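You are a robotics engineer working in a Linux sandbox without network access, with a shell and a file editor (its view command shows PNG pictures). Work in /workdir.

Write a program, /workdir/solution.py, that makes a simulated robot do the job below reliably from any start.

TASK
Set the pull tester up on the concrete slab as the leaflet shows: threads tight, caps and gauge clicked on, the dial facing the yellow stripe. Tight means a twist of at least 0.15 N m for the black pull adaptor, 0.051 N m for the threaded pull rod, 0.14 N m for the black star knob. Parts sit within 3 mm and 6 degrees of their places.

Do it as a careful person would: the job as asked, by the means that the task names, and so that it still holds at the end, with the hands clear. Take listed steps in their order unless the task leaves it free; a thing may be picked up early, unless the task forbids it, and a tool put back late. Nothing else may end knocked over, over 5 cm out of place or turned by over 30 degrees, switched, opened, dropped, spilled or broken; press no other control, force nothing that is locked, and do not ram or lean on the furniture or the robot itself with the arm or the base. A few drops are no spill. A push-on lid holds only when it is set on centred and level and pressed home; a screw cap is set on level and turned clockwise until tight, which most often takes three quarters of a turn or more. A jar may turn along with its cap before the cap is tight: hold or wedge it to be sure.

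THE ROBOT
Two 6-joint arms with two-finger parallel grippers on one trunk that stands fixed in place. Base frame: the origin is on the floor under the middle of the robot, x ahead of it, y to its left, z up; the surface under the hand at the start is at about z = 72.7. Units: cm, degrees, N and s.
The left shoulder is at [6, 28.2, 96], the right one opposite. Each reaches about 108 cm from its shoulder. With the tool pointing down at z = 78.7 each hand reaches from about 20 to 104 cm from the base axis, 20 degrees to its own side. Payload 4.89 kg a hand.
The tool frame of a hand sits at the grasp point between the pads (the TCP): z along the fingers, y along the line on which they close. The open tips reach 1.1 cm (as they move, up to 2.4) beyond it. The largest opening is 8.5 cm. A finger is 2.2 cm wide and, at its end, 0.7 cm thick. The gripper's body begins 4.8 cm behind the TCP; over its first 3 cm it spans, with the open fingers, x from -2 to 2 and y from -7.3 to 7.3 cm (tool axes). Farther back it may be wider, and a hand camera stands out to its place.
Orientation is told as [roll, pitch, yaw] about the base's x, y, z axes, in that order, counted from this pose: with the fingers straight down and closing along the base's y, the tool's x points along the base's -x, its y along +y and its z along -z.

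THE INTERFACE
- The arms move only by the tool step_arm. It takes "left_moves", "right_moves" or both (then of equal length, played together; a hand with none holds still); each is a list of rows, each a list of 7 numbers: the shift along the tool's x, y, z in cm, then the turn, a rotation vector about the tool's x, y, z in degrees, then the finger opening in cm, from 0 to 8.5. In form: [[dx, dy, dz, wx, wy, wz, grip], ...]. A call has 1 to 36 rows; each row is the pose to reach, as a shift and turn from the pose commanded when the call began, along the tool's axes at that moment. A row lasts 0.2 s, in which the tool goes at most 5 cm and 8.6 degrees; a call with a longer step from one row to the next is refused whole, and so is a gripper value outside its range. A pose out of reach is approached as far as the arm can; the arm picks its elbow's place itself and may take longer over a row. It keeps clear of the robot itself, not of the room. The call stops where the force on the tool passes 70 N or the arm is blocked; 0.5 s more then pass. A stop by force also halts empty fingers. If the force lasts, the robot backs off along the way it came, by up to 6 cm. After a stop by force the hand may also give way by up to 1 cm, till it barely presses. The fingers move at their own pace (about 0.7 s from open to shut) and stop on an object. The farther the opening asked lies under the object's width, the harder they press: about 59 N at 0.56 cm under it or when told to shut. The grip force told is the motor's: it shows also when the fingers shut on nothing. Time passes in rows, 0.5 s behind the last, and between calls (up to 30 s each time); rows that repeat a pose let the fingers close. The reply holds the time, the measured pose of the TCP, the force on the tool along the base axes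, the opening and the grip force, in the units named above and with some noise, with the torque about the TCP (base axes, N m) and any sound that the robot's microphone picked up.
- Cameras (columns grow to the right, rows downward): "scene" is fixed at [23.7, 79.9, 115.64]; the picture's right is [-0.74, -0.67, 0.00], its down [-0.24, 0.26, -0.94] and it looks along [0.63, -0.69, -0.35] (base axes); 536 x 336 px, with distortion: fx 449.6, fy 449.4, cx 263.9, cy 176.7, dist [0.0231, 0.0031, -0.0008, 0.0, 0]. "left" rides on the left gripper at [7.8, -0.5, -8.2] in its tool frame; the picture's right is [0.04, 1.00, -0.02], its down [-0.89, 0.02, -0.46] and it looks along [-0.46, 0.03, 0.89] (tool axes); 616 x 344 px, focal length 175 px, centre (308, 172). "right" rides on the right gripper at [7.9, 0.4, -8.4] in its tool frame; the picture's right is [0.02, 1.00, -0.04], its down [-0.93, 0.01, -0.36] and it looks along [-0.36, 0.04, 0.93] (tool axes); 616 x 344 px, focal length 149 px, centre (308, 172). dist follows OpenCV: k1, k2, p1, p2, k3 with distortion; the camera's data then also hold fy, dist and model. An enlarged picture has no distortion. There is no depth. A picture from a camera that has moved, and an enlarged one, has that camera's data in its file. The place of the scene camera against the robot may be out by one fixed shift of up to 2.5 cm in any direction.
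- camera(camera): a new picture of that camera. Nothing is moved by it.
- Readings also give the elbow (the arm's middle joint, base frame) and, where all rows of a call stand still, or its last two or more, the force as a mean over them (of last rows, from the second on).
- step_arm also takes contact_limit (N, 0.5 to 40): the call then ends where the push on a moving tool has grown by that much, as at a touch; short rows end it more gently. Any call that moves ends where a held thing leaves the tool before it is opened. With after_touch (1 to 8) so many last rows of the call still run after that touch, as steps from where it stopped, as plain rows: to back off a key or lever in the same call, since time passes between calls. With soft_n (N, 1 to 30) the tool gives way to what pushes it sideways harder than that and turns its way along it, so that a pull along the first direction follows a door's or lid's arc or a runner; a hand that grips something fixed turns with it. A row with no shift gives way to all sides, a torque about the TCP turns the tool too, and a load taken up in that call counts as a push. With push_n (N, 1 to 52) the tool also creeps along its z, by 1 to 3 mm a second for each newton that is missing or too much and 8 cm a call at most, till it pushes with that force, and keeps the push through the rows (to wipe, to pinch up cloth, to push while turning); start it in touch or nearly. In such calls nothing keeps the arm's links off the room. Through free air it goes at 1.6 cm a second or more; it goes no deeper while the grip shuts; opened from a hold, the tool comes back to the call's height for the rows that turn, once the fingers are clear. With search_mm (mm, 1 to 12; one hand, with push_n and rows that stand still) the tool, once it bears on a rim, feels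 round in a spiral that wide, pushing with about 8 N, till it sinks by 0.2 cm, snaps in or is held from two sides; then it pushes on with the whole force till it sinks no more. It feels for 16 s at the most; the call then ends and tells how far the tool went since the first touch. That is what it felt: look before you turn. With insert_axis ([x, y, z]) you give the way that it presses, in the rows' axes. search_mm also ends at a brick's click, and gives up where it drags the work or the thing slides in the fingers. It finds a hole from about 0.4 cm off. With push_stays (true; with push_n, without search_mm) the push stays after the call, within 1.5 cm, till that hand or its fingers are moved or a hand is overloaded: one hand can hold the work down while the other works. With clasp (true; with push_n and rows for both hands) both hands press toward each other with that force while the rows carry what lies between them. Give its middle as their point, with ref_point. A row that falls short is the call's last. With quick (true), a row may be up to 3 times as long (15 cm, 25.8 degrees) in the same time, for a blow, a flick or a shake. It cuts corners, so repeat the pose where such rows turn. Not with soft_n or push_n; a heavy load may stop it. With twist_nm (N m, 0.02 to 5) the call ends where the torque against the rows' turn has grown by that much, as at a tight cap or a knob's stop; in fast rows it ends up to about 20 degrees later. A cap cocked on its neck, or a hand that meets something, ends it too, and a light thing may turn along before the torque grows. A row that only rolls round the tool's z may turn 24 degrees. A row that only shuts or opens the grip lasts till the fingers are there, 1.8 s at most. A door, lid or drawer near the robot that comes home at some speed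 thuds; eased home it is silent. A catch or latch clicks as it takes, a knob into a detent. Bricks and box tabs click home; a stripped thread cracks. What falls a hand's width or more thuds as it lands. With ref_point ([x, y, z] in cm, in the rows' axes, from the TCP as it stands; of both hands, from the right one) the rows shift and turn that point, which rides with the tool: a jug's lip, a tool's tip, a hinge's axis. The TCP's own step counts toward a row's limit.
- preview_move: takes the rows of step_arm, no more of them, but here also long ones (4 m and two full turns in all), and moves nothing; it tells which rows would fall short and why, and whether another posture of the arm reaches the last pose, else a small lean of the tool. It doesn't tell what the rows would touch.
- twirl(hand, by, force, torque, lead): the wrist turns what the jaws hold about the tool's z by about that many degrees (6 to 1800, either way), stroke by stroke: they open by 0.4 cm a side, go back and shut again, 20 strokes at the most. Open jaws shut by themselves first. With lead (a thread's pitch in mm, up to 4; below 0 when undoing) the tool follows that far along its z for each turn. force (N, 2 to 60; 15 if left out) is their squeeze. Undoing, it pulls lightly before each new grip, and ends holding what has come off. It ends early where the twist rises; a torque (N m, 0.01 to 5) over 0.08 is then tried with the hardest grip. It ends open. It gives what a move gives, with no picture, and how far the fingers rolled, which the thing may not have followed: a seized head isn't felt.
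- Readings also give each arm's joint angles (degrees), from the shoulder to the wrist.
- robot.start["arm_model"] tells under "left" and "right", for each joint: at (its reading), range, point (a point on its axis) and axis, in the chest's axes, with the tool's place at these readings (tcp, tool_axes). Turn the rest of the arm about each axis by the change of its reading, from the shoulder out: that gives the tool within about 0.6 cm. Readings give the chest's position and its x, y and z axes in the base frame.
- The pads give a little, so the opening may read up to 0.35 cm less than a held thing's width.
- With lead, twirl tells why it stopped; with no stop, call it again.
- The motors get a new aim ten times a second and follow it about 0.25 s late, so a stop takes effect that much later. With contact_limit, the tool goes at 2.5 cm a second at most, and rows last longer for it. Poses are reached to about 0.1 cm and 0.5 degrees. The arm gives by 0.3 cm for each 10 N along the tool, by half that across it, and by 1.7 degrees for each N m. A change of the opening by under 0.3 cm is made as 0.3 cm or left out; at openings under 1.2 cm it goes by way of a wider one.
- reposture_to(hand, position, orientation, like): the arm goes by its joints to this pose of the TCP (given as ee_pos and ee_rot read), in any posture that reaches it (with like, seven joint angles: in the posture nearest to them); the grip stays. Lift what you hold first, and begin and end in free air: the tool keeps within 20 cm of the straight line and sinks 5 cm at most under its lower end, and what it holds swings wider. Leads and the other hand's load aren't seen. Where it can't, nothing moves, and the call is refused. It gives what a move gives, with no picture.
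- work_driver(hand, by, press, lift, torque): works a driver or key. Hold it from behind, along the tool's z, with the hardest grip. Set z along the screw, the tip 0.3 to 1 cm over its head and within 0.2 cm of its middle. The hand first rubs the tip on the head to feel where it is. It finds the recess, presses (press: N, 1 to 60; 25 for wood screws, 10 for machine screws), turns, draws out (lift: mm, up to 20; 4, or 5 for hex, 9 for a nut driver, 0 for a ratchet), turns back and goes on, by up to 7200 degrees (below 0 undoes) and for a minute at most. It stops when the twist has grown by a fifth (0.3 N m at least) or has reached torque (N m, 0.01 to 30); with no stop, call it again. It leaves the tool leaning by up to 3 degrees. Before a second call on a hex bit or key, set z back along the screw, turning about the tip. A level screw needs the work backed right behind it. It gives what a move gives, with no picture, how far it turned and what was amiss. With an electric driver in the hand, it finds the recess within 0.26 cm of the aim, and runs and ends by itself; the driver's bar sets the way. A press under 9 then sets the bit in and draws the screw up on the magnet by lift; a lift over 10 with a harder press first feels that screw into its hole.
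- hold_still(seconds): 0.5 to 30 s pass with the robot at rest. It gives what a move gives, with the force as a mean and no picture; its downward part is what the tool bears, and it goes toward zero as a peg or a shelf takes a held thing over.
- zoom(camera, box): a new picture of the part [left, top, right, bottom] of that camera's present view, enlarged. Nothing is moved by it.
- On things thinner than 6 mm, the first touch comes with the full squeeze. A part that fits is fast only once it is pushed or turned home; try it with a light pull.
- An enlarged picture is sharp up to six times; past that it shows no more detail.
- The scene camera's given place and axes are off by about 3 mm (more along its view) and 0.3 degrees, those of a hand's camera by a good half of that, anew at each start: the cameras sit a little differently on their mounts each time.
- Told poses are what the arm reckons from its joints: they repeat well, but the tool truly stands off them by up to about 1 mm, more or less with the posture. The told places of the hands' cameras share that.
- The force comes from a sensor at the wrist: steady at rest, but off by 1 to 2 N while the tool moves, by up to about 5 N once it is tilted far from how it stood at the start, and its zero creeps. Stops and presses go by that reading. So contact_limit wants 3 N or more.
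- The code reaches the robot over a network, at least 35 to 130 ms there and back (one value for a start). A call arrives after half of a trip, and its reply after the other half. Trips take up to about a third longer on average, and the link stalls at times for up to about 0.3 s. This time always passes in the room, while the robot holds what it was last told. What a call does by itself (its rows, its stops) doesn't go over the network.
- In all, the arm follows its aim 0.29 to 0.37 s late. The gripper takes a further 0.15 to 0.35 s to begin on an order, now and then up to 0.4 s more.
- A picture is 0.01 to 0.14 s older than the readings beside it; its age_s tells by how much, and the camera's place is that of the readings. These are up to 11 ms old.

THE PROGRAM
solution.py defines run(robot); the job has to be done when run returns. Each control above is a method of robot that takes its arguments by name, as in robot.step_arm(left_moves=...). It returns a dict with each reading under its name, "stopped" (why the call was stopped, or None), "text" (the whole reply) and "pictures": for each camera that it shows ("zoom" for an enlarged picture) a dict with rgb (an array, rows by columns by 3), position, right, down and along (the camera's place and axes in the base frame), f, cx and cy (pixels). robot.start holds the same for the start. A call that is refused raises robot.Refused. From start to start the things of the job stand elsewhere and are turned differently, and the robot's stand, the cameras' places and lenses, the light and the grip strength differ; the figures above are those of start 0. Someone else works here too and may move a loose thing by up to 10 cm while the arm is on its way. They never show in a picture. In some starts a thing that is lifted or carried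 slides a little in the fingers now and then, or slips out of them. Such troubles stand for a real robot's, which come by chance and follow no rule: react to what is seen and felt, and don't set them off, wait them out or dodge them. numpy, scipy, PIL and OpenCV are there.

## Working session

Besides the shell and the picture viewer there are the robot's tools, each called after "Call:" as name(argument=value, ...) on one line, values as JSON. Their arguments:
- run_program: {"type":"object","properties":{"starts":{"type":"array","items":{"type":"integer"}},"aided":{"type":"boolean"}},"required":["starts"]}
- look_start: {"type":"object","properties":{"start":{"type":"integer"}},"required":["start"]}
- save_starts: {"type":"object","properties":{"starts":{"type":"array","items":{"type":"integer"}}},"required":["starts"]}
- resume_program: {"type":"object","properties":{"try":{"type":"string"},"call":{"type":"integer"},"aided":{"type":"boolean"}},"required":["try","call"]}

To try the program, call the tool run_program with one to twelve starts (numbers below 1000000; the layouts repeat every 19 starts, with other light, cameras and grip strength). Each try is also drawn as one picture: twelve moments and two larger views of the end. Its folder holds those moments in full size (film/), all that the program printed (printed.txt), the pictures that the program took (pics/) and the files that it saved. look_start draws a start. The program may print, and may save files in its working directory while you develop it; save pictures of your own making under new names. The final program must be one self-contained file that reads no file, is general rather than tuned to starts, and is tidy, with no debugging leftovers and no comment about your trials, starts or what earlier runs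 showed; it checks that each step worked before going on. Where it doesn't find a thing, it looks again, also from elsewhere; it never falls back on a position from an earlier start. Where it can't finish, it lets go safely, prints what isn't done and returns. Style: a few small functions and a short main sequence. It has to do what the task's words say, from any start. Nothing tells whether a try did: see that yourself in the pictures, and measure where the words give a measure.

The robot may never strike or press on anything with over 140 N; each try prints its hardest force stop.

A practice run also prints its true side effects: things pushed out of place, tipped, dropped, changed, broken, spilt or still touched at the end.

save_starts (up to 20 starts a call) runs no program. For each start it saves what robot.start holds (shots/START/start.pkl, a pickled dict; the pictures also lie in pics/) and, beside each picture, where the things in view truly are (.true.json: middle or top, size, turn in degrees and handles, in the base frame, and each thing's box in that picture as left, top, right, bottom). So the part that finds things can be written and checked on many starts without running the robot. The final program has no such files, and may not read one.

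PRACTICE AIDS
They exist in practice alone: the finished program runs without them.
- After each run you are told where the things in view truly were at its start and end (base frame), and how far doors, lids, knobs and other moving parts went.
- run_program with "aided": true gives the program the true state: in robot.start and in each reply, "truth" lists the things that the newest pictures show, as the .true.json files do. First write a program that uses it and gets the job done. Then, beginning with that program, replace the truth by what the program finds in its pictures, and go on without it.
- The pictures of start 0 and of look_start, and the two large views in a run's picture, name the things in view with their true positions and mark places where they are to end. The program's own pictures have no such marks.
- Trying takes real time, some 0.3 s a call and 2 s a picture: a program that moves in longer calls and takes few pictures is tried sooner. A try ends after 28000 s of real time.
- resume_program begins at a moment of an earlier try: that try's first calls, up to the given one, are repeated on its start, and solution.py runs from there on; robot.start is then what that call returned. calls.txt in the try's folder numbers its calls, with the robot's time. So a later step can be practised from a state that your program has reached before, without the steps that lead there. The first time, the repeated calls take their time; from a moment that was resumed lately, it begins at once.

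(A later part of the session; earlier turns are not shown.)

```bash
cd /workdir && cat src/h_handle.py src/i_job.py; cat build.py dev/trace.py ed.py lg.sh
```

```text
# ---------------------------------------------------------------- choosing a grip

SPARE = 1.6  # how much wider than a part the fingers open


@dataclass
class Plan:
    hand: Hand
    grasp: np.ndarray  # the tool's pose in the part's axes
    width: float
    goal: np.ndarray   # the part's pose at the end


def rise_over(part, pose, tool):
    """How far the tool has to rise for the fingertips to be clear above the part."""
    return max(2.5, carry(pose, part.shape.points)[:, 2].max() + 3.5 - tool[2, 3])


def strain(hand, tool, opening, room, rise):
    """How awkward a pose of the tool is: infinite where the arm can't take it or would touch something."""
    lean = np.degrees(np.arccos(np.clip(-tool[2, 2], -1, 1)))
    if lean > 68 or not (hand.reaches(tool) and hand.reaches(shift(z=rise) @ tool)):
        return np.inf
    gaps = room.gaps(*hand.spheres(tool @ shift(z=tip(opening - SPARE) - tip(opening)), opening))
    corners, roll = hand.posture(tool)
    cramped = 8 * max(0, 0.45 - gaps[4:].min()) + 4 * max(0, 2 - gaps[16:].min())
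    return np.inf if gaps.min() < 0 else lean + abs(roll) / 20 + norm(corners[2] - hand.base) / 8 + cramped


def grasps(part, size):
    """Ways to hold a part, each with its width and a cost: the tool's lean, and how shallow the grip is."""
    found = []
    for (rank, (x, z, yaw, width)), flip, tilt, depth in product(
            enumerate(part.kind.grips), (0, 180), range(-180, 180, 10), (1.4, .88, .65, .45, .25, .08)):
        grasp = (shift(x * size, 0, z * size) @ turn(z=yaw + flip) @ turn(y=tilt)
                 @ shift(z=tip(width * size) - depth * size) @ DOWNWARD)
        if flip == 0 or x or part.kind.period == 360:
            found.append((6 * rank - 12 * np.log(depth / 1.4), grasp, width * size))
    return found


def choose(bench, part, goals, room, play=0.0, mouth=1.0):
    """The easiest plan to take a part to one of the goals, or None."""
    def easiest(hand, poses, space, lift, least_rise):
        tools = [shift(z=lift) @ pose @ grasp for pose in poses]
        costs = [strain(hand, tool, width + SPARE, space, max(least_rise, rise_over(part, pose, tool)))
                 if tool[2, 2] < -0.37 else np.inf for pose, tool in zip(poses, tools)]
        return min(costs), poses[np.argmin(costs)]

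    def lean(poses, grasp):
        return np.degrees(np.arccos(min(1, -(poses @ grasp)[:, 2, 2].min())))

    starts = np.array([part.pose @ turn(z=spin) for spin in range(0, 360, part.kind.period)])
    goals, with_part, without = np.array(goals), Room(room + [part]), Room(room)
    options = [(cost + lean(starts, grasp) + lean(goals, grasp), cost, grasp, width)
               for cost, grasp, width in grasps(part, bench.size) if max(lean(starts, grasp), lean(goals, grasp)) < 68]
    best, plan = np.inf, None
    for (least, cost, grasp, width), hand in product(sorted(options, key=lambda option: option[0]), bench.hands):
        if least + 10 > best:
            break
        taking, start = easiest(hand, starts, with_part, 0, 0)
        taking += 25 * max(0, -(start @ grasp)[2, 0])
        if cost + taking < best:
            setting, goal = easiest(hand, goals, without, play, mouth + 1 - play)
            if cost + taking + setting < best:
                spin = inv(part.pose) @ start
                best, plan = cost + taking + setting, Plan(hand, spin @ grasp, width, goal @ inv(spin))
    return plan


def plan_seating(bench, part, room):
    kind = part.kind
    goals = [bench.slab.pose @ part.seat @ turn(z=spin) for spin in range(0, 360, kind.spin)]
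    return choose(bench, part, goals, room, 0.8 * bench.size * (kind.holders is PEGS), kind.mouth * bench.size)


def free_spots(bench, part):
    """Roomy places on the table among the parts, first those that both hands reach."""
    spots = level_grid([65, 0, bench.table], (45, 60), 0.5).reshape(-1, 3)
    spots = spots[(spots[:, :2] @ bench.ground[:, :2].T + bench.ground[:, 2]).max(1) < 0]
    things = [thing for thing in [bench.slab, *bench.fixtures[2:], *bench.parts] if thing is not part]
    gaps = Room(things).gaps(spots + 0.5 * UP)
    reach = [sum(hand.reaches(shift(*spot + 9 * UP) @ DOWNWARD) for hand in bench.hands) for spot in spots]
    worth = np.minimum(gaps, 11) + 4 * np.array(reach) - norm(spots - part.middle, axis=1) / 15
    worth[gaps < part.shape.radius + 1.5] = -np.inf
    for _ in range(3):
        if worth.max() > -np.inf:
            spot = spots[np.argmax(worth)]
            worth[norm(spots - spot, axis=1) < 15] = -np.inf
            yield spot


def plan_relay(bench, part, room):
    """A plan that sets a part down where it is easier to take, and nearer to upright if it has toppled."""
    rests = [resting(part.shape, rest, 0) for rest in part.kind.rests]
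    for rest, spot in product(rests, list(free_spots(bench, part))):
        if rest[2, 2] > part.pose[2, 2] - 0.3:
            plan = choose(bench, part, [shift(*spot) @ turn(z=yaw) @ rest for yaw in range(0, 360, 20)], room)
            if plan:
                return plan
    raise Trouble("neither hand has a way to take it")


# ---------------------------------------------------------------- taking a part and setting it down

def shows_dial(view, part):
    """Whether the gauge's face that is turned to the camera has the dial's black hub in it."""
    side = np.sign(carry(inv(part.pose), view.eye)[0])
    face = part.pose @ shift(side * part.shape.points[:, 0].max()) @ turn(y=90)
    grey = sample(view.rgb, view.project(carry(face, level_grid([0, 0, 0], 0.7, 20)))).mean(-1)
    return side, np.percentile(grey, 2) < 0.6 * np.median(grey)


def inspect(hand, part):
    """Measures a part's pose from close by."""
    view, shape = hand.look(part.middle, part.shape.radius + 1), part.shape
    pose, quality = fit([view], shape, part.pose, ON_LEVEL, reach=0.3)
    for margin, guess, freedom in ((.04, pose, ANYHOW * (1, 1, .02, 1, 1, 1, 0)),
                                   (.08, pose @ about(shape.middle, turn(x=180)), ON_LEVEL)):
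        other, score = fit([view], shape, guess, freedom)
        if score > quality + margin:
            pose, quality = other, score
    if quality < 0.33:
        raise Trouble("it isn't where it was")
    part.pose = pose
    if part.name == "gauge":
        side, dial = shows_dial(view, part)
        part.pose = pose if dial == (side > 0) else pose @ turn(z=180)
    return quality


def view_in_hand(hand, part, held):
    view = hand.look(carry(hand.pose @ held, part.shape.middle), part.shape.radius + 1.2)
    view.pose = inv(hand.pose) @ view.pose
    return view


def take(bench, part, plan):
    """Grips a part and lifts it clear. Gives its pose in the tool's axes, as reckoned and as the camera sees it."""
    hand, expected = plan.hand, part.pose
    hand.opening = plan.width + SPARE
    hover = shift(z=rise_over(part, part.pose, part.pose @ plan.grasp))
    travel(bench, hand, hover @ part.pose @ plan.grasp)
    inspect(hand, part)
    if norm(part.pose - expected) > 0.6:
        return None
    tool = part.pose @ plan.grasp
    hand.move(hover @ tool)
    if hand.move(tool, pace=0.4, contact_limit=6) and hand.pose[2, 3] - tool[2, 3] > 0.2:
        raise Trouble("something is in the fingers' way")
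    if not -0.4 < hand.grip(0) - plan.width < 0.16 * plan.width + 0.1:
        hand.grip(plan.width + SPARE)
        raise Trouble("the fingers didn't close on it")
    off = inv(hand.pose) @ tool
    held = shift(off[0, 3], 0, off[2, 3]) @ turn(y=turn_of(off)[1]) @ inv(plan.grasp)
    seen = fit([view_in_hand(hand, part, held)], part.shape, held, ANYHOW / 30, reach=0.12)[0]
    hand.load = carry(held, part.shape.points[::8])
    hand.move(hover @ tool, pace=0.7)
    return held, seen


def slide_in_hand(hand, part, seen):
    """How a held part has slid and tipped between the pads since it was seen, in the tool's axes."""
    view, shape = view_in_hand(hand, part, seen), part.shape
    down = unit(-hand.pose[2, :3] * (1, 0, 1))
    slides = [shift(*down * far) @ about(UP, turn(y=tipped)) @ seen
              for far in np.arange(-0.3, 1.6, 0.07) for tipped in np.arange(-30, 31, 1.5)]
    pose = best_pose([view], shape.outline(seen, view.eye), slides)
    pose, quality = fit([view], shape, pose, np.array([.01, .01, .1, .1, 1, .1, 0]), reach=0.12)
    stayed = fit([view], shape, seen, ANYHOW / 300, reach=0.05)[1]
    if max(quality, stayed) < 0.2:
        raise Trouble("it isn't in the fingers as it was")
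    return pose @ inv(seen) if quality > stayed + 0.06 else SAME


def lower(hand, goal, play, centre):
    """Lowers a held part, feeling for the opening wherever it meets a rim. Tells if it got down to the goal."""
    for _ in range(3):
        hand.move(shift(z=-0.4) @ goal, pace=0.2, contact_limit=3.5)
        before = hand.pose[2, 3]
        if before - goal[2, 3] < play and not centre:
            return True
        if not hand.push(8, 3, search_mm=4):
            return False
        if hand.pose[2, 3] - goal[2, 3] < play:
            return True
        goal = at_height(hand.pose, goal[2, 3])
    return False


def release(hand, part):
    """Lets go of a part and draws the fingers up off it."""
    hand.grip(min(8.5, hand.read("finger_gap") + SPARE))
    hand.load = hand.load[:0]
    hand.move(hand.within_reach(shift(z=rise_over(part, part.pose, hand.pose)) @ hand.pose), pace=1.5)


def shift_part(bench, part, plan, to_seat):
    """Takes a part to its seat, or to a place on the table. The hand still holds it at the end."""
    hand, kind, goal = plan.hand, part.kind, plan.goal
    taken = take(bench, part, plan)
    if taken is None:
        return False
    held, seen = taken
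    mouth, play = (kind.mouth * bench.size, kind.play * bench.size) if to_seat else (0.5, 1.5)
    if to_seat:
        goal = hand.slab @ inv(bench.slab.pose) @ goal
    travel(bench, hand, hand.within_reach(shift(z=mouth + 2.2) @ goal @ inv(held)), part)
    for _ in range(3):
        now = slide_in_hand(hand, part, seen) @ held
        hand.move(shift(z=mouth + 0.5) @ goal @ inv(now), pace=1)
        if lower(hand, goal @ inv(now), play, centre=to_seat and kind.twist):
            part.pose = hand.pose @ now
            return True
        hand.move(hand.within_reach(at_height(hand.pose, (goal @ inv(now))[2, 3] + mouth + 1.5)), pace=0.7)
    raise Trouble("it doesn't go onto its seat")


# ---------------------------------------------------------------- making parts fast

def come_over(bench, part, tools, opening):
    """Brings the hand that can best take one of these upright poses to just above the part. Gives both."""
    room = bench.room(part)
    options = [(strain(hand, tool, opening, room, rise_over(part, part.pose, tool) - 1) + 8 * (hand is not bench.busy),
                hand, tool) for hand in bench.hands for tool in tools]
    cost, hand, tool = min(options, key=lambda option: option[0])
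    if cost == np.inf:
        raise Trouble("neither hand reaches it from above")
    tool = hand.slab @ inv(bench.slab.pose) @ tool
    hand.opening = opening
    travel(bench, hand, shift(z=rise_over(part, part.pose, tool) - 1) @ tool)
    return hand, tool


def on_axis(bench, part):
    """A seated part's pose, trued up to its seat's axis."""
    seat = bench.slab.pose @ part.seat
    return shift(*seat[:2, 3], part.pose[2, 3]) @ turn(z=bearing(part.pose[:3, 0]))


def screw_down(bench, part):
    """Turns a part clockwise until the twist has risen to what makes it tight."""
    hand, kind = bench.busy, part.kind
    if len(hand.load) and (hand.pose[2, 2] > -0.9997 or norm((hand.pose - part.pose)[:2, 3]) > 0.15):
        release(hand, part)
    if not len(hand.load):
        _, z, _, width = np.multiply(kind.grips[0], bench.size)
        grasp = shift(z=z + tip(width) - 0.65 * bench.size) @ DOWNWARD
        tools = [on_axis(bench, part) @ turn(z=spin) @ grasp for spin in range(0, 360, kind.period)]
        hand, tool = come_over(bench, part, tools, width + SPARE)
        hand.move(tool, pace=0.4, contact_limit=6)
    hand.load, stopped = hand.load[:0], ""
    for _ in range(6):
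        stopped = stopped or hand.call(hand.robot.twirl, hand=hand.name, by=720, torque=kind.twist,
                                       lead=float(1.85 * bench.size))
    part.pose = bench.slab.pose @ part.seat
    release(hand, part)
    if "twist" not in stopped:
        raise Trouble("its thread didn't come tight")


def face_stripe(bench, gauge):
    """Takes the gauge by its faces and turns it in its socket until the dial faces the stripe."""
    width = 2.2 * bench.size
    grasp = shift(z=tip(width)) @ DOWNWARD
    for _ in range(3):
        wanted = wrap(bearing((bench.slab.pose @ gauge.seat)[:3, 0]) - bearing(gauge.pose[:3, 0]))
        if abs(wanted) < 1.5:
            return
        tools = [on_axis(bench, gauge) @ turn(z=side) @ grasp for side in (90, -90)]
        hand, tool = come_over(bench, gauge, tools, width + SPARE)
        hand.move(tool, pace=0.4, contact_limit=6)
        hand.grip(width - 0.3)
        roll = hand.posture(tool)[1]
        swivel = about(tool[:3, 3], turn(z=np.clip(roll + wanted, -160, 160) - roll))
        hand.move(swivel @ tool)
        gauge.pose = swivel @ gauge.pose
        release(hand, gauge)


def press_home(bench, part):
    """Presses on a part with the shut fingertips, harder and harder, until it is heard to click."""
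    top = carry(bench.slab.pose @ part.seat, part.shape.points[:, 2].max() * UP)
    tools = [shift(*top + tip(0) * UP) @ turn(z=bearing(bench.slab.pose[:3, 0]) + yaw) @ DOWNWARD for yaw in (0, 180)]
    hand, tool = come_over(bench, part, tools, 0)
    hand.grip(0)
    hand.move(shift(z=-0.3) @ tool, pace=0.2, contact_limit=4)
    for force in (22, 38, 52, 52):
        hand.push(force, 6)
        if clicked(bench):
            break
    hand.move(shift(z=1) @ tool, pace=0.5)
    hand.opening = 7
    hand.move(hand.within_reach(shift(z=2.5) @ tool))
    if not clicked(bench):
        raise Trouble("it didn't click")


def clicked(bench):
    return any(sound in hand.sounds for hand in bench.hands for sound in ("snap", "click"))


# ---------------------------------------------------------------- the job

def confirm(bench, part):
    """Looks whether a part sits in its place."""
    hand, shape = bench.busy, part.shape
    seat = hand.slab @ part.seat
    view = hand.look(carry(seat, shape.middle), shape.radius + 1)
    spins = range(0, 60, 10) if part.kind.period in (36, 60) else [0]
    pose, quality = max((fit([view], shape, seat @ turn(z=spin), np.array([.005, .05, .1, 0, 0, 3, 0]))
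                         for spin in spins), key=lambda result: result[1])
    part.pose = pose
    if quality < 0.25 or norm((pose - seat)[:3, 3]) > 0.3:
        raise Trouble("it doesn't sit in its place")
    return quality


def fetch_early(bench):
    """Brings parts nearer that will be out of reach once the tester stands in the way."""
    for index, part in enumerate(bench.parts):
        built = [Thing(other.shape, bench.slab.pose @ other.seat) for other in bench.parts[:index]]
        if part.pose is not None and not plan_seating(bench, part, bench.fixtures + built + bench.parts[index + 1:]):
            room = [thing for thing in bench.fixtures + bench.parts if thing is not part]
            if shift_part(bench, part, plan_relay(bench, part, room), to_seat=False):
                release(bench.busy, part)


def install(bench, part):
    room = [thing for thing in bench.fixtures + bench.parts if thing is not part]
    for hand in bench.hands:
        hand.sounds = ""
    for _ in range(6):
        if bench.seated(part):
            break
        plan = plan_seating(bench, part, room)
        if plan:
            shift_part(bench, part, plan, to_seat=True)
        elif shift_part(bench, part, plan_relay(bench, part, room), to_seat=False):
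            release(bench.busy, part)
    if part.kind.twist:
        screw_down(bench, part)
    elif len(bench.busy.load):
        release(bench.busy, part)
    if part.name == "gauge":
        face_stripe(bench, part)
    if part.kind.clicks:
        press_home(bench, part)
    confirm(bench, part)


def persist(bench, part):
    for _ in range(3):
        try:
            return install(bench, part)
        except Trouble as trouble:
            print(f"The {part.name}: {trouble}.")
            hand = bench.busy
            point = hand.pose[:3, 3]
            hand.load = hand.load[:0]
            hand.grip(min(8.5, hand.read("finger_gap") + SPARE))
            look_around(bench, part, point)
            if part.pose is None:
                break
    raise Trouble(f"the {part.name} isn't in place")


def run(robot):
    bench = Bench(robot)
    take_stock(bench)
    fetch_early(bench)
    for part in bench.parts:
        persist(bench, part)
    travel(bench, bench.busy, bench.busy.home)
"""build.py [final] [stop=N] [resume=TRY:STEP] [extra=file]"""
import sys,glob,pickle,base64,zlib
A=dict(a.split('=') if '=' in a else (a,1) for a in sys.argv[1:])
s=''.join(open(f).read() for f in sorted(glob.glob('/workdir/src/*.py')))
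if 'final' not in A:
    R=None; n=0
    if 'resume' in A:
        t,i=A['resume'].split(':'); n,S=pickle.load(open(f'/workdir/runs/{t}/state{i}.pkl','rb')); R=base64.b64encode(zlib.compress(pickle.dumps((int(i),S)))); print('resume',t,'call',n)
    s+=f"\nSTOP_AT={A.get('stop',99)}\nRESUME={R!r}\nCALL0={n}\n"+open('/workdir/dev/trace.py').read()
    if 'extra' in A: s+=open(A['extra']).read()
compile(s,'solution.py','exec'); open('/workdir/solution.py','w').write(s)


# ================= dev only
import sys,pickle,time,base64,zlib,traceback
np.set_printoptions(suppress=True,linewidth=200,precision=2)
DEV={'n':0,'t':0,'truth':{},'bench':None}
class Proxy:
    def __init__(s,r): s.r=r; s.start=r.start; s.Refused=r.Refused; note(r.start)
    def __getattr__(s,k):
        def f(**a):
            r=getattr(s.r,k)(**a); DEV['n']+=1; note(r)
            if k not in('zoom','camera','preview_move'):
                h=a.get('hand') or ('left' if 'left_moves' in a else 'right')
                ex=[l[:100] for l in r['text'].split('\n') if not l.startswith(('left_','right_','chest','time'))]
                o={x:(np.round(v,2).tolist() if x!='hand' else '') for x,v in a.items() if 'moves' not in x and x not in('hand','insert_axis')}
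                print(f"      . {DEV['n']} {r['time']} {h[0]} {o or ''}",r[h+'_ee_pos'],r[h+'_ee_rot'],'F',r[h+'_ft_force'],'g',r[h+'_finger_gap'],r[h+'_grip_force'],*ex)
            return r
        return f
def note(r):
    DEV['t']=r.get('time',DEV['t'])
    fresh={}
    for t in r.get('truth') or []: fresh.setdefault(t['name'].split()[-1],[]).append(t)
    for k,v in fresh.items(): DEV['truth'][k]=v+[dict(t,old=1) for t in DEV['truth'].get(k,[]) if all(norm(np.subtract(t['centre'],u['centre']))>1 for u in v)][:1]
def ps(P): return 'None' if P is None else f"{P[:3,3]} yaw {bearing(P[:3,0]):.1f} tilt {np.degrees(np.arccos(np.clip(P[2,2],-1,1))):.1f}"
def versus(part,pose=None):
    pose=part.pose if pose is None else pose; ts=DEV['truth'].get(part.name.split()[-1])
    if not ts: return ''
    if pose is None: return 'TRUE '+str([(t['centre'],t['tilt']) for t in ts])
    m=carry(pose,part.shape.middle); t=min(ts,key=lambda t:norm(m-t['centre'])); return f"err {m-t['centre']} true tilt {t['tilt']}"+(' (old)' if t.get('old') else '')
def state(b):
    return dict(size=b.size,busy=b.busy and b.busy.name,ground=b.ground,hands=[(h.mount,h.slab,h.opening) for h in b.hands],
                fixtures=[(t.shape.made,t.pose) for t in b.fixtures],board=b.fixtures.index(b.board),parts=[p.pose for p in b.parts])
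_si=Shape.__init__
def _shape(s,bodies,size=1.0): _si(s,bodies,size); s.made=(bodies,size)
Shape.__init__=_shape
def trace(name,say,before=None):
    if name not in globals(): return
    f=globals()[name]
    def g(*a,**k):
        if before: before(*a,**k)
        t=time.process_time()
        try: r=f(*a,**k)
        except Trouble as e: print(f"  {name} !! {e} [{DEV['n']}] fits",np.array(DEV.get('q',[])[-3:])); raise
        x=say(r,*a,**k)
        if x is not None: print(f"  {name} [{DEV['n']} t={DEV['t']:.0f} cpu={time.process_time()-t:.1f}]",x)
        return r
    globals()[name]=g
def _mark(bench,part,*a,**k):
    i=bench.parts.index(part); print(f"== {i} {part.name} call {DEV['n']} t={DEV['t']}"); pickle.dump((DEV['n'],state(bench)),open(f'state{i}.pkl','wb')); sys.stdout.flush()
    if i>=STOP_AT: raise SystemExit
def _plan(r,bench,part,*a): return f"{part.name} "+('None' if r is None else f"{r.hand.name} grasp {r.grasp[:3,3]} pick {ps(part.pose@r.grasp@DOWNWARD)} put {ps(r.goal@r.grasp@DOWNWARD)}")
trace('fit',lambda r,*a,**k:DEV.setdefault('q',[]).append(r[1]))
trace('find_fixture',lambda r,*a:f"{ps(r[0])} size {r[1]:.3f} q {r[2]:.2f}")
trace('measure_slab',lambda r,b,h:f"{h.name} {ps(h.slab)} size {r:.4f} mount {h.mount[:3,3]} {turn_of(h.mount)} true {[(t['centre'],t['yaw'],round(t['size'][0]/24,4),round(t['foot_top_z'][0]+t['size'][0]/4,2)) for t in DEV['truth'].get('slab',[])]}")
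trace('search',lambda r,b,a,p,*x,**k:f"{p.name} q {r:.2f} {ps(p.pose)} {versus(p)}")
trace('plan_seating',_plan); trace('plan_relay',_plan)
trace('inspect',lambda r,h,p:f"{p.name} q {np.array(DEV['q'][-3:])} {ps(p.pose)} {versus(p)}")
trace('slide_in_hand',lambda r,h,p,seen:f"{p.name} q {np.array(DEV['q'][-3:])} {'SLID' if r is not SAME else ''} {carry(r@seen,p.shape.middle)-carry(seen,p.shape.middle)} {turn_of(r)} {versus(p,h.pose@r@seen)}")
trace('lower',lambda r,h,g,*a,**k:f"{r} off {(h.pose-g)[:3,3]}")
trace('confirm',lambda r,b,p:f"{p.name} q {r:.2f} off {ps(inv(b.busy.slab@p.seat)@p.pose)} {versus(p)} {[h.sounds for h in b.hands]}")
trace('persist',lambda *a,**k:None,_mark)
if RESUME:
    def take_stock(b):
        i,S=pickle.loads(zlib.decompress(base64.b64decode(RESUME)))
        b.size=S['size']; b.ground=S['ground']; b.fixtures=[Thing(Shape(*m),p) for m,p in S['fixtures']]; b.slab=b.fixtures[0]; b.board=b.fixtures[S['board']]
        for h,(m,sl,o) in zip(b.hands,S['hands']):
            h.mount,h.slab,h.opening=m,sl,o
            if h.name==S['busy']: b.busy=h
        b.parts=list_parts(b.size)
        for p,q in zip(b.parts,S['parts']): p.pose=q
        f=persist; globals()['persist']=lambda b,p,*a,**k: f(b,p,*a,**k) if b.parts.index(p)>=i else True
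    def fetch_early(b): pass
_run=run
def run(robot):
    so=sys.stdout; sys.stdout=open('log.txt','w'); msg='done'
    try:
        robot=Proxy(robot)
        if RESUME:
            pics={n:robot.r.camera(camera=n)['pictures'][n] for n in('left','right')}
            robot.start=dict(robot.r.hold_still(seconds=0.5),pictures=pics); DEV['n']=CALL0+3
        _run(robot)
    except SystemExit: msg='stop'
    except Exception as e: traceback.print_exc(file=sys.stdout); msg='EXC '+repr(e)[:100]
    finally: print('END',msg); sys.stdout.close(); sys.stdout=so
import glob
def sub(a,b):
    hits=[f for f in glob.glob('/workdir/src/*.py')+['/workdir/dev/trace.py'] if a in open(f).read()]
    assert len(hits)==1 and open(hits[0]).read().count(a)==1,(a,hits)
    s=open(hits[0]).read(); open(hits[0],'w').write(s.replace(a,b))
def redef(name,text):
    """replace top-level def/class `name` by text"""
    import re
    for f in glob.glob('/workdir/src/*.py'):
        s=open(f).read(); m=re.search(rf'^(def|class) {name}\b.*?(?=^\n\n\S|\n\n\Z|\Z)',s,re.S|re.M)
        if m:
            rest=s[m.end():].lstrip('\n'); new=text.strip('\n')
            open(f,'w').write(s[:m.start()]+(new+'\n\n\n' if new else '')+rest); return
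    raise KeyError(name)
#!/bin/bash
# lg.sh RUN FROM TO : log between two call numbers
awk -v a=$2 -v b=$3 '/^      \. /{n=$2} n>=a && n<=b' /workdir/runs/$1/log.txt | sed -E "s/(left|right) joints allow a turn[^]]*\]//; s/stopped in row ([0-9]+) \((left|right) hand\): the force on the tool changed.*/TOUCH/; s/; the commanded.*//; s/^      \. //; s/, /,/g" | cut -c1-${4:-190}
```

```bash
cd /workdir; ls; ls runs; cat truthlib.py devlib.py sheet.py
```

```text
build.py
data9.py
dev
devlib.py
dump.py
dump.txt
ed.py
lay.py
lg.sh
mounts9.pkl
pics
r0.pkl
r1.pkl
r2.pkl
runs
sheet.py
shots
solution.py
src
start0
t1.py
t10.py
t11.py
t2.py
t3.py
t4.py
t5.py
t6.py
t7.py
t8.py
t9.py
truthlib.py
v1.jpg
v2.jpg
v_scene.jpg
002_start0
003_start0
004_start0
006_start2
007_start0
007_start11
007_start2
008_start2
009_start0
009_start1
009_start11
009_start12
009_start2
009_start3
009_start4
009_start5
009_start6
009_start7
009_start8
009_start9
010_start2
011_start2
012_start3
013_start0
013_start1
013_start11
013_start5
import json,pickle
def things(s):
    T={}
    for c in ['scene','left','right']:
        d=json.load(open(f'/workdir/shots/{s}/pics/000_{c}.true.json'))
        for t in d['things']:
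            T[(t['name'],tuple(t['centre']))]=t
    return [T[k] for k in sorted(T)]
def start(s): return pickle.load(open(f'/workdir/shots/{s}/start.pkl','rb'))
import json,pickle,time,glob,sys
import numpy as np
from PIL import Image
from sheet import sheet
np.set_printoptions(suppress=True,linewidth=170,precision=3)
def pic(path):
    d=json.load(open(path+'.json')); d={k:np.array(v) if isinstance(v,list) else v for k,v in d.items()}
    d['rgb']=np.array(Image.open(path+'.png').convert('RGB')); return d
import cv2
def overlay(v,P,crop=None,gain=1.0,size=300):
    uv=v.project(P); 
    if crop is None:
        im=np.uint8(np.clip(v.rgb*gain,0,255)); q=uv
    else:
        c=(uv.min(0)+uv.max(0))/2; h=np.ptp(uv,axis=0).max()*crop/2+4; k=size/2/h
        A=np.array([[k,0,size/2-k*c[0]],[0,k,size/2-k*c[1]]]); im=cv2.warpAffine(np.uint8(np.clip(v.rgb*gain,0,255)),A,(size,size),flags=cv2.INTER_CUBIC); q=uv*k+A[:,2]
    im=np.ascontiguousarray(im)
    for u in q:
        if abs(u).max()<5000: cv2.circle(im,(int(round(u[0]*8)),int(round(u[1]*8))),6,(0,255,0),-1,cv2.LINE_AA,3)
    return im
import sys
from PIL import Image, ImageDraw
def sheet(files,out,cols=3,scale=1.0,labels=None):
    ims=[Image.open(f).convert('RGB') if isinstance(f,str) else Image.fromarray(f) for f in files]
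    w=int(max(i.width for i in ims)*scale);h=int(max(i.height for i in ims)*scale)
    rows=(len(ims)+cols-1)//cols
    S=Image.new('RGB',(w*cols,h*rows))
    for k,i in enumerate(ims):
        if scale!=1: i=i.resize((int(i.width*scale),int(i.height*scale)),Image.LANCZOS)
        S.paste(i,((k%cols)*w,(k//cols)*h))
        l=labels[k] if labels else (files[k][-28:] if isinstance(files[k],str) else str(k))
        ImageDraw.Draw(S).text(((k%cols)*w+3,(k//cols)*h+2),l,fill=(0,255,255))
    S.save(out)
if __name__=='__main__':
    sheet(sys.argv[4:],sys.argv[1],int(sys.argv[2]),float(sys.argv[3]))
```

View /workdir/start0/pics/000_scene.png

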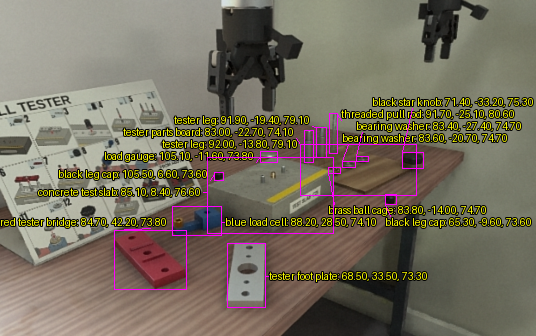

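```bash
cd /workdir && grep -v '^      \. ' runs/013_start1/log.txt | cut -c1-230; ls runs/013_start1
```

```text
  find_fixture [38 t=40 cpu=3.2] [57.9  -8.38 78.26] yaw -61.5 tilt 0.0 size 0.947 q 0.54
  measure_slab [53 t=70 cpu=1.1] right [57.76 -8.32 78.43] yaw -61.4 tilt 0.0 size 0.9521 mount [ 0.15 -0.06 -0.29] [ 0.16 -0.   -0.33] true [([57.7, -8.4, 76.3], -61.0, 0.9542, 78.32)]
  measure_slab [70 t=101 cpu=1.1] left [57.66 -8.39 78.42] yaw -61.4 tilt 0.0 size 0.9499 mount [ 0.01 -0.12 -0.19] [-0.03  0.2   0.11] true [([57.7, -8.4, 76.3], -61.0, 0.9542, 78.32)]
  find_fixture [70 t=101 cpu=1.1] [ 54.18 -37.94  72.71] yaw -75.7 tilt 0.0 size 0.953 q 0.58
  find_fixture [70 t=101 cpu=1.7] [69.17 13.08 72.55] yaw -88.2 tilt 0.0 size 0.942 q 0.47
  search [70 t=101 cpu=5.3] bridge q 0.64 [52.51 26.02 72.72] yaw 78.9 tilt 0.0 err [0.01 0.12 0.02] true tilt 0
  search [70 t=101 cpu=4.1] foot plate q 0.72 [40.73 12.71 72.72] yaw -98.7 tilt 0.0 err [0.03 0.21 0.1 ] true tilt 0
  search [70 t=101 cpu=0.6] pull rod q 0.53 [ 62.54 -37.79  74.23] yaw 132.8 tilt 0.0 err [0.04 0.11 0.04] true tilt 0
  search [70 t=101 cpu=6.8] load cell q 0.67 [62.66  9.46 72.72] yaw 109.4 tilt 0.0 err [0.05 0.05 0.06] true tilt 0
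  search [70 t=101 cpu=0.3] leg q 0.58 [ 59.93 -27.63  74.23] yaw 77.4 tilt 0.0 err [0.03 0.07 0.  ] true tilt 0
  search [70 t=101 cpu=0.2] leg q 0.55 [ 61.23 -32.72  74.23] yaw -4.9 tilt 0.0 err [0.03 0.08 0.  ] true tilt 0
  search [70 t=101 cpu=4.5] gauge q 0.50 [ 47.82 -34.5   74.62] yaw -160.2 tilt 90.0 err [2.14 0.57 0.02] true tilt 90
  search [70 t=101 cpu=1.3] star knob q 0.64 [ 38.76 -45.92  72.72] yaw -175.8 tilt 0.0 err [0.06 0.08 0.05] true tilt 0
  search [70 t=101 cpu=1.3] adaptor q 0.55 [ 79.33 -12.13  72.72] yaw 172.7 tilt 0.0 err [0.03 0.07 0.05] true tilt 0
  search [70 t=101 cpu=0.5] ball cage q 0.67 [ 55.73 -41.96  74.33] yaw 156.0 tilt 0.0 err [ 0.03  0.04 -0.01] true tilt 0
  search [70 t=101 cpu=0.2] washer q 0.89 [ 54.18 -36.01  74.33] yaw -39.7 tilt 0.0 err [ 0.08 -0.01  0.07] true tilt 0
  search [70 t=101 cpu=0.1] washer q 0.88 [ 52.65 -29.99  74.33] yaw 83.3 tilt 0.0 err [0.05 0.01 0.07] true tilt 0
  search [70 t=101 cpu=0.6] cap q 0.76 [42.29 -7.47 72.72] yaw 161.3 tilt 0.0 err [-0.01  0.13  0.03] true tilt 0
  search [70 t=101 cpu=0.4] cap q 0.74 [ 75.79 -27.66  72.72] yaw -167.8 tilt 0.0 err [-0.01  0.04  0.03] true tilt 0
  plan_seating [70 t=101 cpu=0.1] foot plate left grasp [0.   0.   2.17] pick [40.73 12.71 74.9 ] yaw -98.7 tilt 0.0 put [57.66 -8.39 80.6 ] yaw -61.4 tilt 0.0
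  plan_seating [70 t=101 cpu=0.2] adaptor right grasp [-0.    0.    4.23] pick [ 79.33 -12.13  76.96] yaw 112.7 tilt 0.0 put [57.66 -8.39 82.65] yaw 13.6 tilt 0.0
  plan_seating [70 t=101 cpu=0.0] pull rod right grasp [ 0.   -0.   10.85] pick [ 62.54 -37.79  85.08] yaw -2.2 tilt 0.0 put [57.66 -8.39 91.27] yaw 13.6 tilt 0.0
  plan_seating [70 t=101 cpu=0.1] leg right grasp [0.   0.   6.17] pick [ 59.93 -27.63  80.41] yaw -27.6 tilt 0.0 put [54.57 -2.71 84.69] yaw -31.4 tilt 0.0
  plan_seating [70 t=101 cpu=0.1] leg right grasp [ 0.   -0.    6.17] pick [ 61.23 -32.72  80.41] yaw -4.9 tilt 0.0 put [ 60.76 -14.07  84.69] yaw -16.4 tilt 0.0
  plan_seating [70 t=101 cpu=0.1] bridge left grasp [-3.33  0.    2.17] pick [51.87 22.76 74.9 ] yaw 78.9 tilt 0.0 put [56.07 -5.46 87.25] yaw -61.4 tilt 0.0
  plan_seating [70 t=101 cpu=0.1] cap right grasp [-0.    0.    2.51] pick [42.29 -7.47 75.23] yaw 26.3 tilt 0.0 put [54.57 -2.71 89.11] yaw -16.4 tilt 0.0
  plan_seating [70 t=101 cpu=0.1] cap right grasp [0.   0.   2.51] pick [ 75.79 -27.66  75.23] yaw -2.8 tilt 0.0 put [ 60.76 -14.07  89.11] yaw -16.4 tilt 0.0
  plan_seating [70 t=101 cpu=0.0] load cell right grasp [-0.   -0.    2.92] pick [62.66  9.46 75.64] yaw -70.6 tilt 0.0 put [57.66 -8.39 89.52] yaw 28.6 tilt 0.0
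  plan_seating [70 t=101 cpu=0.1] washer right grasp [0.   0.   1.71] pick [ 54.18 -36.01  76.04] yaw -9.7 tilt 0.0 put [57.66 -8.39 90.97] yaw 13.6 tilt 0.0
  plan_seating [70 t=101 cpu=0.0] ball cage right grasp [ 0.   -0.    1.71] pick [ 55.73 -41.96  76.04] yaw -24.0 tilt 0.0 put [57.66 -8.39 91.45] yaw 13.6 tilt 0.0
  plan_seating [70 t=101 cpu=0.1] washer right grasp [ 0.   -0.    1.71] pick [ 52.65 -29.99  76.04] yaw 38.3 tilt 0.0 put [57.66 -8.39 92.02] yaw 13.6 tilt 0.0
  plan_seating [70 t=101 cpu=0.1] star knob right grasp [-0.07  0.12  2.98] pick [ 38.84 -46.04  75.7 ] yaw -55.8 tilt 10.0 put [57.8  -8.35 93.76] yaw 13.6 tilt 10.0
  plan_seating [70 t=101 cpu=0.1] gauge left grasp [-1.28 -0.    0.45] pick [ 47.39 -34.65  75.9 ] yaw -160.2 tilt 30.0 put [ 51.26 -10.84  93.24] yaw -16.4 tilt 60.0
== 0 foot plate call 70 t=101.0
  plan_seating [70 t=101 cpu=0.1] foot plate left grasp [0.   0.   2.17] pick [40.73 12.71 74.9 ] yaw -98.7 tilt 0.0 put [57.66 -8.39 80.6 ] yaw -61.4 tilt 0.0
  inspect [73 t=136 cpu=0.1] foot plate q [0.85 0.86 0.86] [40.69 12.6  72.72] yaw -98.6 tilt 0.0 err [-0.01  0.1   0.1 ] true tilt 0
  slide_in_hand [81 t=147 cpu=0.2] foot plate q [0.82 0.88 0.82]  [0. 0. 0.] [0. 0. 0.] err [-0.14 -0.01  0.07] true tilt 0
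  lower [84 t=168 cpu=0.0] False off [-0.05  0.05 -0.05]
  slide_in_hand [86 t=170 cpu=0.2] foot plate q [0.82 0.87 0.66] SLID [ 0.01  0.02 -0.11] [-0.01  0.11 -0.08] err [-0.09  0.07  0.12] true tilt 0
  lower [88 t=175 cpu=0.0] True off [-0.01  0.    0.05]
  confirm [91 t=178 cpu=0.0] foot plate q 0.79 off [ 0.04 -0.04  0.03] yaw 0.2 tilt 0.0 err [-0.06  0.06  0.12] true tilt 0 ['', '']
== 1 adaptor call 91 t=177.7
  plan_seating [91 t=178 cpu=0.2] adaptor right grasp [-0.    0.    4.23] pick [ 79.33 -12.13  76.96] yaw 112.7 tilt 0.0 put [57.66 -8.39 82.65] yaw 13.6 tilt 0.0
  inspect [96 t=189 cpu=0.1] adaptor q [0.84 0.85 0.47] [ 79.39 -12.1   72.72] yaw 170.2 tilt 0.0 err [0.09 0.1  0.05] true tilt 0
  slide_in_hand [105 t=203 cpu=0.1] adaptor q [0.72 0.7  0.59] SLID [-0.09  0.02  0.2 ] [-0.   -1.11  0.03] err [ 0.24  0.12 -0.07] true tilt 0
  lower [108 t=224 cpu=0.0] False off [ 0.08 -0.07  0.56]
  slide_in_hand [110 t=226 cpu=0.1] adaptor q [0.59 0.74 0.6 ] SLID [-0.09  0.02  0.17] [ 0.02 -1.61  0.03] err [ 0.2   0.08 -0.07] true tilt 1
  lower [113 t=247 cpu=0.0] False off [ 0.02 -0.02  0.58]
  slide_in_hand [115 t=248 cpu=0.1] adaptor q [0.6  0.7  0.55] SLID [-0.14  0.02  0.21] [ 0.03 -3.28  0.03] err [ 0.22  0.09 -0.17] true tilt 0
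  lower [118 t=269 cpu=0.0] False off [-0.01  0.05  0.51]
The adaptor: it doesn't go onto its seat.
  search [130 t=282 cpu=6.6] adaptor q 0.43 [57.6  -8.29 79.65] yaw -46.5 tilt 0.0 err [-0.    0.11  0.57] true tilt 0
  confirm !! it doesn't sit in its place [139] fits [0.45 0.49 0.62]
The adaptor: it doesn't sit in its place.
  search [151 t=432 cpu=7.1] adaptor q 0.38 [57.25 -8.41 79.65] yaw 122.7 tilt 0.0 err [-0.25 -0.11  1.27] true tilt 0
  confirm [158 t=460 cpu=0.1] adaptor q 0.72 off [-0.06  0.03 -0.28] yaw 53.2 tilt 0.0 err [ 0.26  0.05 -0.23] true tilt 0 ['', '']
== 2 pull rod call 158 t=459.8
  plan_seating [158 t=460 cpu=0.0] pull rod right grasp [ 0.   -0.   10.85] pick [ 62.54 -37.79  85.08] yaw -2.2 tilt 0.0 put [57.66 -8.39 91.27] yaw 13.6 tilt 0.0
  inspect [162 t=465 cpu=0.1] pull rod q [0.59 0.59 0.34] [ 62.56 -37.84  74.23] yaw 133.2 tilt 0.0 err [0.06 0.06 0.04] true tilt 0
  slide_in_hand [171 t=478 cpu=0.2] pull rod q [0.57 0.64 0.58]  [0. 0. 0.] [0. 0. 0.] err [0.08 0.05 0.12] true tilt 0
  lower [174 t=498 cpu=0.0] False off [0.01 0.01 0.94]
  slide_in_hand [176 t=500 cpu=0.2] pull rod q [0.58 0.61 0.56]  [0. 0. 0.] [0. 0. 0.] err [0.08 0.06 0.16] true tilt 1
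  lower [179 t=520 cpu=0.0] False off [0.11 0.03 0.94]
  slide_in_hand [181 t=521 cpu=0.2] pull rod q [0.56 0.62 0.48] SLID [ 0.1   0.02 -0.19] [0.   1.77 0.01] err [0.02 0.08 0.31] true tilt 0
  lower [184 t=541 cpu=0.0] False off [-0.55  0.41  1.1 ]
The pull rod: it doesn't go onto its seat.
  search [197 t=554 cpu=5.3] pull rod q 0.38 [69.4   4.77 75.08] yaw 92.8 tilt 92.0 err [ 12.68   6.98 -12.22] true tilt 0
  plan_seating [197 t=554 cpu=0.4] pull rod None
  plan_relay !! neither hand has a way to take it [197] fits [0.29 0.27 0.26]
The pull rod: neither hand has a way to take it.
  search [207 t=571 cpu=6.0] pull rod q 0.36 None TRUE [([57.0, -8.0, 87.1], 0), ([57.1, -7.9, 88.2], 0)]
  persist !! the pull rod isn't in place [207] fits [0.17 0.14 0.24]
Traceback (most recent call last):
  File "solution.py", line 1239, in run
    _run(robot)
    ~~~~^^^^^^^
  File "solution.py", line 1153, in run
    persist(bench, part)
    ~~~~~~~^^^^^^^^^^^^^
  File "solution.py", line 1200, in g
    try: r=f(*a,**k)
           ~^^^^^^^^
  File "solution.py", line 1145, in persist
    raise Trouble(f"the {part.name} isn't in place")
<run_path>.Trouble: the pull rod isn't in place
END EXC Trouble("the pull rod isn't in place")
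calls.txt
film
film.png
log.txt
pics
printed.txt
solution.py
state0.pkl
state1.pkl
state2.pkl
```

```bash
cd /workdir && grep -v '^      \. ' runs/013_start5/log.txt | cut -c1-230 | tail -42; grep -v '^      \. ' runs/013_start0/log.txt | cut -c1-230 | head -40
```

```text
  confirm [106 t=197 cpu=0.0] foot plate q 0.72 off [0.07 0.02 0.05] yaw 0.3 tilt 0.0 err [-0.01  0.01  0.09] true tilt 0 ['', '']
== 1 adaptor call 106 t=196.6
  plan_seating [106 t=197 cpu=0.1] adaptor right grasp [0.   0.   3.81] pick [ 87.96 -32.11  77.04] yaw 0.7 tilt 0.0 put [69.19  9.18 82.59] yaw 23.4 tilt 0.0
  inspect [111 t=207 cpu=0.1] adaptor q [0.7  0.73 0.38] [ 87.85 -32.17  73.22] yaw -174.5 tilt 0.0 err [-0.15 -0.07  0.11] true tilt 0
  slide_in_hand [120 t=220 cpu=0.2] adaptor q [0.66 0.74 0.67] SLID [-0.07 -0.    0.1 ] [ 0.05 -1.35 -0.03] err [-0.01 -0.02 -0.03] true tilt 0
  lower [123 t=241 cpu=0.0] False off [-0.02 -0.07  0.74]
  slide_in_hand [125 t=243 cpu=0.1] adaptor q [0.67 0.74 0.63] SLID [-0.11 -0.    0.17] [-0.02 -2.13 -0.01] err [ 0.02 -0.03 -0.11] true tilt 0
  lower [128 t=264 cpu=0.0] False off [ 0.02 -0.09  0.67]
  slide_in_hand [130 t=265 cpu=0.1] adaptor q [0.63 0.74 0.59] SLID [-0.15  0.    0.2 ] [ 0.06 -3.66 -0.03] err [-0.04 -0.06 -0.06] true tilt 0
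  lower [133 t=286 cpu=0.0] False off [ 0.05 -0.03  0.64]
The adaptor: it doesn't go onto its seat.
  search [148 t=306 cpu=6.1] adaptor q 0.37 [69.18  9.18 82.94] yaw 20.4 tilt 180.0 err [-0.02  0.08  0.56] true tilt 0
  plan_seating [148 t=306 cpu=0.0] adaptor None
  plan_relay [148 t=306 cpu=0.3] adaptor left grasp [1.64 0.   0.66] pick [70.72  9.75 82.28] yaw 20.4 tilt 50.0 put [56.8  19.71 76.13] yaw -20.0 tilt 33.0
  inspect [151 t=317 cpu=0.1] adaptor q [0.5  0.55 0.7 ] [69.33  9.18 79.97] yaw 22.8 tilt 0.0 err [0.13 0.08 0.56] true tilt 0
  confirm [161 t=460 cpu=0.1] adaptor q 0.73 off [-0.07 -0.02 -0.05] yaw 1.9 tilt 0.0 err [-0.    0.05  0.01] true tilt 0 ['', '']
== 2 pull rod call 161 t=459.6
  plan_seating [161 t=460 cpu=0.1] pull rod right grasp [ 0.    0.   10.63] pick [ 77.53 -16.99  85.33] yaw 7.3 tilt 0.0 put [69.19  9.18 91.35] yaw 23.4 tilt 0.0
  inspect [166 t=470 cpu=0.1] pull rod q [0.57 0.61 0.34] [ 77.53 -17.02  74.71] yaw 35.8 tilt 0.7 err [-0.14 -0.02  0.06] true tilt 0
  slide_in_hand [175 t=483 cpu=0.2] pull rod q [0.56 0.7  0.67]  [0. 0. 0.] [0. 0. 0.] err [-0.12  0.01  0.07] true tilt 0
  lower [178 t=503 cpu=0.0] False off [-0.03  0.14  0.94]
  slide_in_hand [180 t=505 cpu=0.2] pull rod q [0.67 0.69 0.64]  [0. 0. 0.] [0. 0. 0.] err [-0.1  -0.06  0.03] true tilt 0
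  lower [183 t=525 cpu=0.0] False off [0.04 0.02 0.95]
  slide_in_hand [185 t=526 cpu=0.2] pull rod q [0.64 0.67 0.6 ] SLID [-0.   -0.03 -0.03] [ 0.11 -0.56 -0.01] err [-0.17 -0.08  0.07] true tilt 0
  lower [188 t=547 cpu=0.0] False off [ 0.03 -0.02  0.99]
The pull rod: it doesn't go onto its seat.
  search [201 t=565 cpu=5.6] pull rod q 0.36 None TRUE [([69.4, 9.2, 87.2], 0), ([69.4, 9.2, 88.4], 0)]
  persist !! the pull rod isn't in place [201] fits [0.35 0.1  0.18]
Traceback (most recent call last):
  File "solution.py", line 1239, in run
    _run(robot)
    ~~~~^^^^^^^
  File "solution.py", line 1153, in run
    persist(bench, part)
    ~~~~~~~^^^^^^^^^^^^^
  File "solution.py", line 1200, in g
    try: r=f(*a,**k)
           ~^^^^^^^^
  File "solution.py", line 1145, in persist
    raise Trouble(f"the {part.name} isn't in place")
<run_path>.Trouble: the pull rod isn't in place
END EXC Trouble("the pull rod isn't in place")
  find_fixture [38 t=42 cpu=3.3] [85.13  8.38 78.74] yaw -84.4 tilt 0.0 size 1.020 q 0.57
  measure_slab [53 t=72 cpu=1.1] right [85.07  8.41 78.92] yaw -84.1 tilt 0.0 size 1.0194 mount [0.11 0.18 0.03] [-0.05  0.15 -0.23] true [([85.1, 8.4, 76.6], -84.0, 1.025, 78.85)]
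  measure_slab [70 t=105 cpu=1.0] left [85.05  8.42 78.87] yaw -84.5 tilt 0.0 size 1.0234 mount [ 0.13 -0.01 -0.08] [ 0.06 -0.16  0.11] true [([85.1, 8.4, 76.6], -84.0, 1.025, 78.85)]
  find_fixture [70 t=105 cpu=1.1] [ 83.11 -22.65  72.74] yaw -91.6 tilt 0.0 size 1.021 q 0.46
  find_fixture [70 t=105 cpu=1.6] [99.57 35.82 72.83] yaw -84.3 tilt 0.0 size 0.972 q 0.36
  search [70 t=105 cpu=5.4] bridge q 0.65 [84.75 42.12 72.75] yaw -10.0 tilt 0.0 err [ 0.05 -0.08  0.02] true tilt 0
  search [70 t=105 cpu=4.0] foot plate q 0.60 [68.53 33.47 72.75] yaw 131.6 tilt 0.0 err [ 0.03 -0.03  0.06] true tilt 0
  search [70 t=105 cpu=0.5] pull rod q 0.41 [ 91.76 -24.95  74.38] yaw -111.3 tilt 0.0 err [0.06 0.15 0.01] true tilt 0
  search [70 t=105 cpu=7.1] load cell q 0.64 [87.53 25.84 72.75] yaw 75.6 tilt 0.0 err [-0.02 -0.13  0.08] true tilt 0
  search [70 t=105 cpu=0.4] leg q 0.46 [ 91.96 -13.76  74.38] yaw -38.6 tilt 0.0 err [-0.04  0.04  0.08] true tilt 0
  search [70 t=105 cpu=0.2] leg q 0.46 [ 91.8  -19.39  74.38] yaw 48.8 tilt 0.0 err [-0.1   0.01  0.08] true tilt 0
  search [70 t=105 cpu=4.5] gauge q 0.40 [105.48 -12.68  73.87] yaw -70.9 tilt 90.0 err [-0.01  0.02  0.07] true tilt 90
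  search [70 t=105 cpu=1.2] star knob q 0.66 [ 71.59 -33.17  73.67] yaw -1.5 tilt 0.0 err [0.19 0.03 0.01] true tilt 0
  search [70 t=105 cpu=1.3] adaptor q 0.49 [97.46 -6.04 72.75] yaw -143.8 tilt 0.0 err [-0.14  0.06  0.08] true tilt 0
  search [70 t=105 cpu=0.5] ball cage q 0.62 [ 83.76 -13.97  74.48] yaw -124.6 tilt 0.0 err [-0.04  0.03  0.06] true tilt 0
  search [70 t=105 cpu=0.2] washer q 0.89 [ 83.69 -20.62  74.48] yaw 82.4 tilt 0.0 err [0.09 0.08 0.04] true tilt 0
  search [70 t=105 cpu=0.1] washer q 0.86 [ 83.49 -27.28  74.48] yaw 64.4 tilt 0.0 err [0.09 0.12 0.04] true tilt 0
  search [70 t=105 cpu=0.5] cap q 0.69 [65.33 -9.58 72.75] yaw 54.0 tilt 0.0 err [0.03 0.02 0.02] true tilt 0
  search [70 t=105 cpu=0.4] cap q 0.64 [105.47   6.65  72.75] yaw 158.3 tilt 0.0 err [-0.03  0.05  0.02] true tilt 0
  plan_seating [70 t=105 cpu=0.1] foot plate left grasp [0.   0.   2.11] pick [68.53 33.47 74.86] yaw -48.4 tilt 0.0 put [85.05  8.42 80.98] yaw -84.5 tilt 0.0
  plan_seating [70 t=105 cpu=0.1] adaptor right grasp [ 0.48 -0.83  3.9 ] pick [96.58 -5.66 76.65] yaw 156.2 tilt 30.0 put [85.14  7.47 82.78] yaw -84.5 tilt 30.0
  plan_seating [70 t=105 cpu=0.6] pull rod right grasp [ 0.16 -0.28 11.42] pick [ 91.44 -25.    85.8 ] yaw 8.7 tilt 20.0 put [84.74  8.31 92.44] yaw 20.5 tilt 20.0
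  plan_seating [70 t=105 cpu=0.4] leg right grasp [-0.4   0.23  6.32] pick [ 91.79 -13.32  80.7 ] yaw 111.4 tilt 30.0 put [83.93 15.41 85.3 ] yaw 170.5 tilt 30.0
  plan_seating [70 t=105 cpu=0.2] leg right grasp [-0.11  0.11  6.43] pick [ 91.64 -19.4   80.81] yaw 3.8 tilt 10.0 put [85.61  1.38 85.41] yaw 50.5 tilt 10.0
  plan_seating [70 t=105 cpu=0.1] bridge left grasp [-3.57  0.    2.11] pick [81.23 42.74 74.86] yaw -10.0 tilt 0.0 put [84.71 11.98 88.13] yaw -84.5 tilt 0.0
  plan_seating [70 t=105 cpu=0.1] cap left grasp [-0.    0.    2.51] pick [65.33 -9.58 75.26] yaw -36.0 tilt 0.0 put [84.39 15.33 90.17] yaw -39.5 tilt 0.0
  plan_seating [70 t=105 cpu=0.2] cap None
  plan_relay !! neither hand has a way to take it [70] fits [0.47 0.27 0.27]
Traceback (most recent call last):
  File "solution.py", line 1239, in run
    _run(robot)
    ~~~~^^^^^^^
  File "solution.py", line 1151, in run
    fetch_early(bench)
    ~~~~~~~~~~~^^^^^^^
  File "solution.py", line 1105, in fetch_early
    if shift_part(bench, part, plan_relay(bench, part, room), to_seat=False):
                               ~~~~~~~~~~^^^^^^^^^^^^^^^^^^^
  File "solution.py", line 1200, in g
    try: r=f(*a,**k)
```

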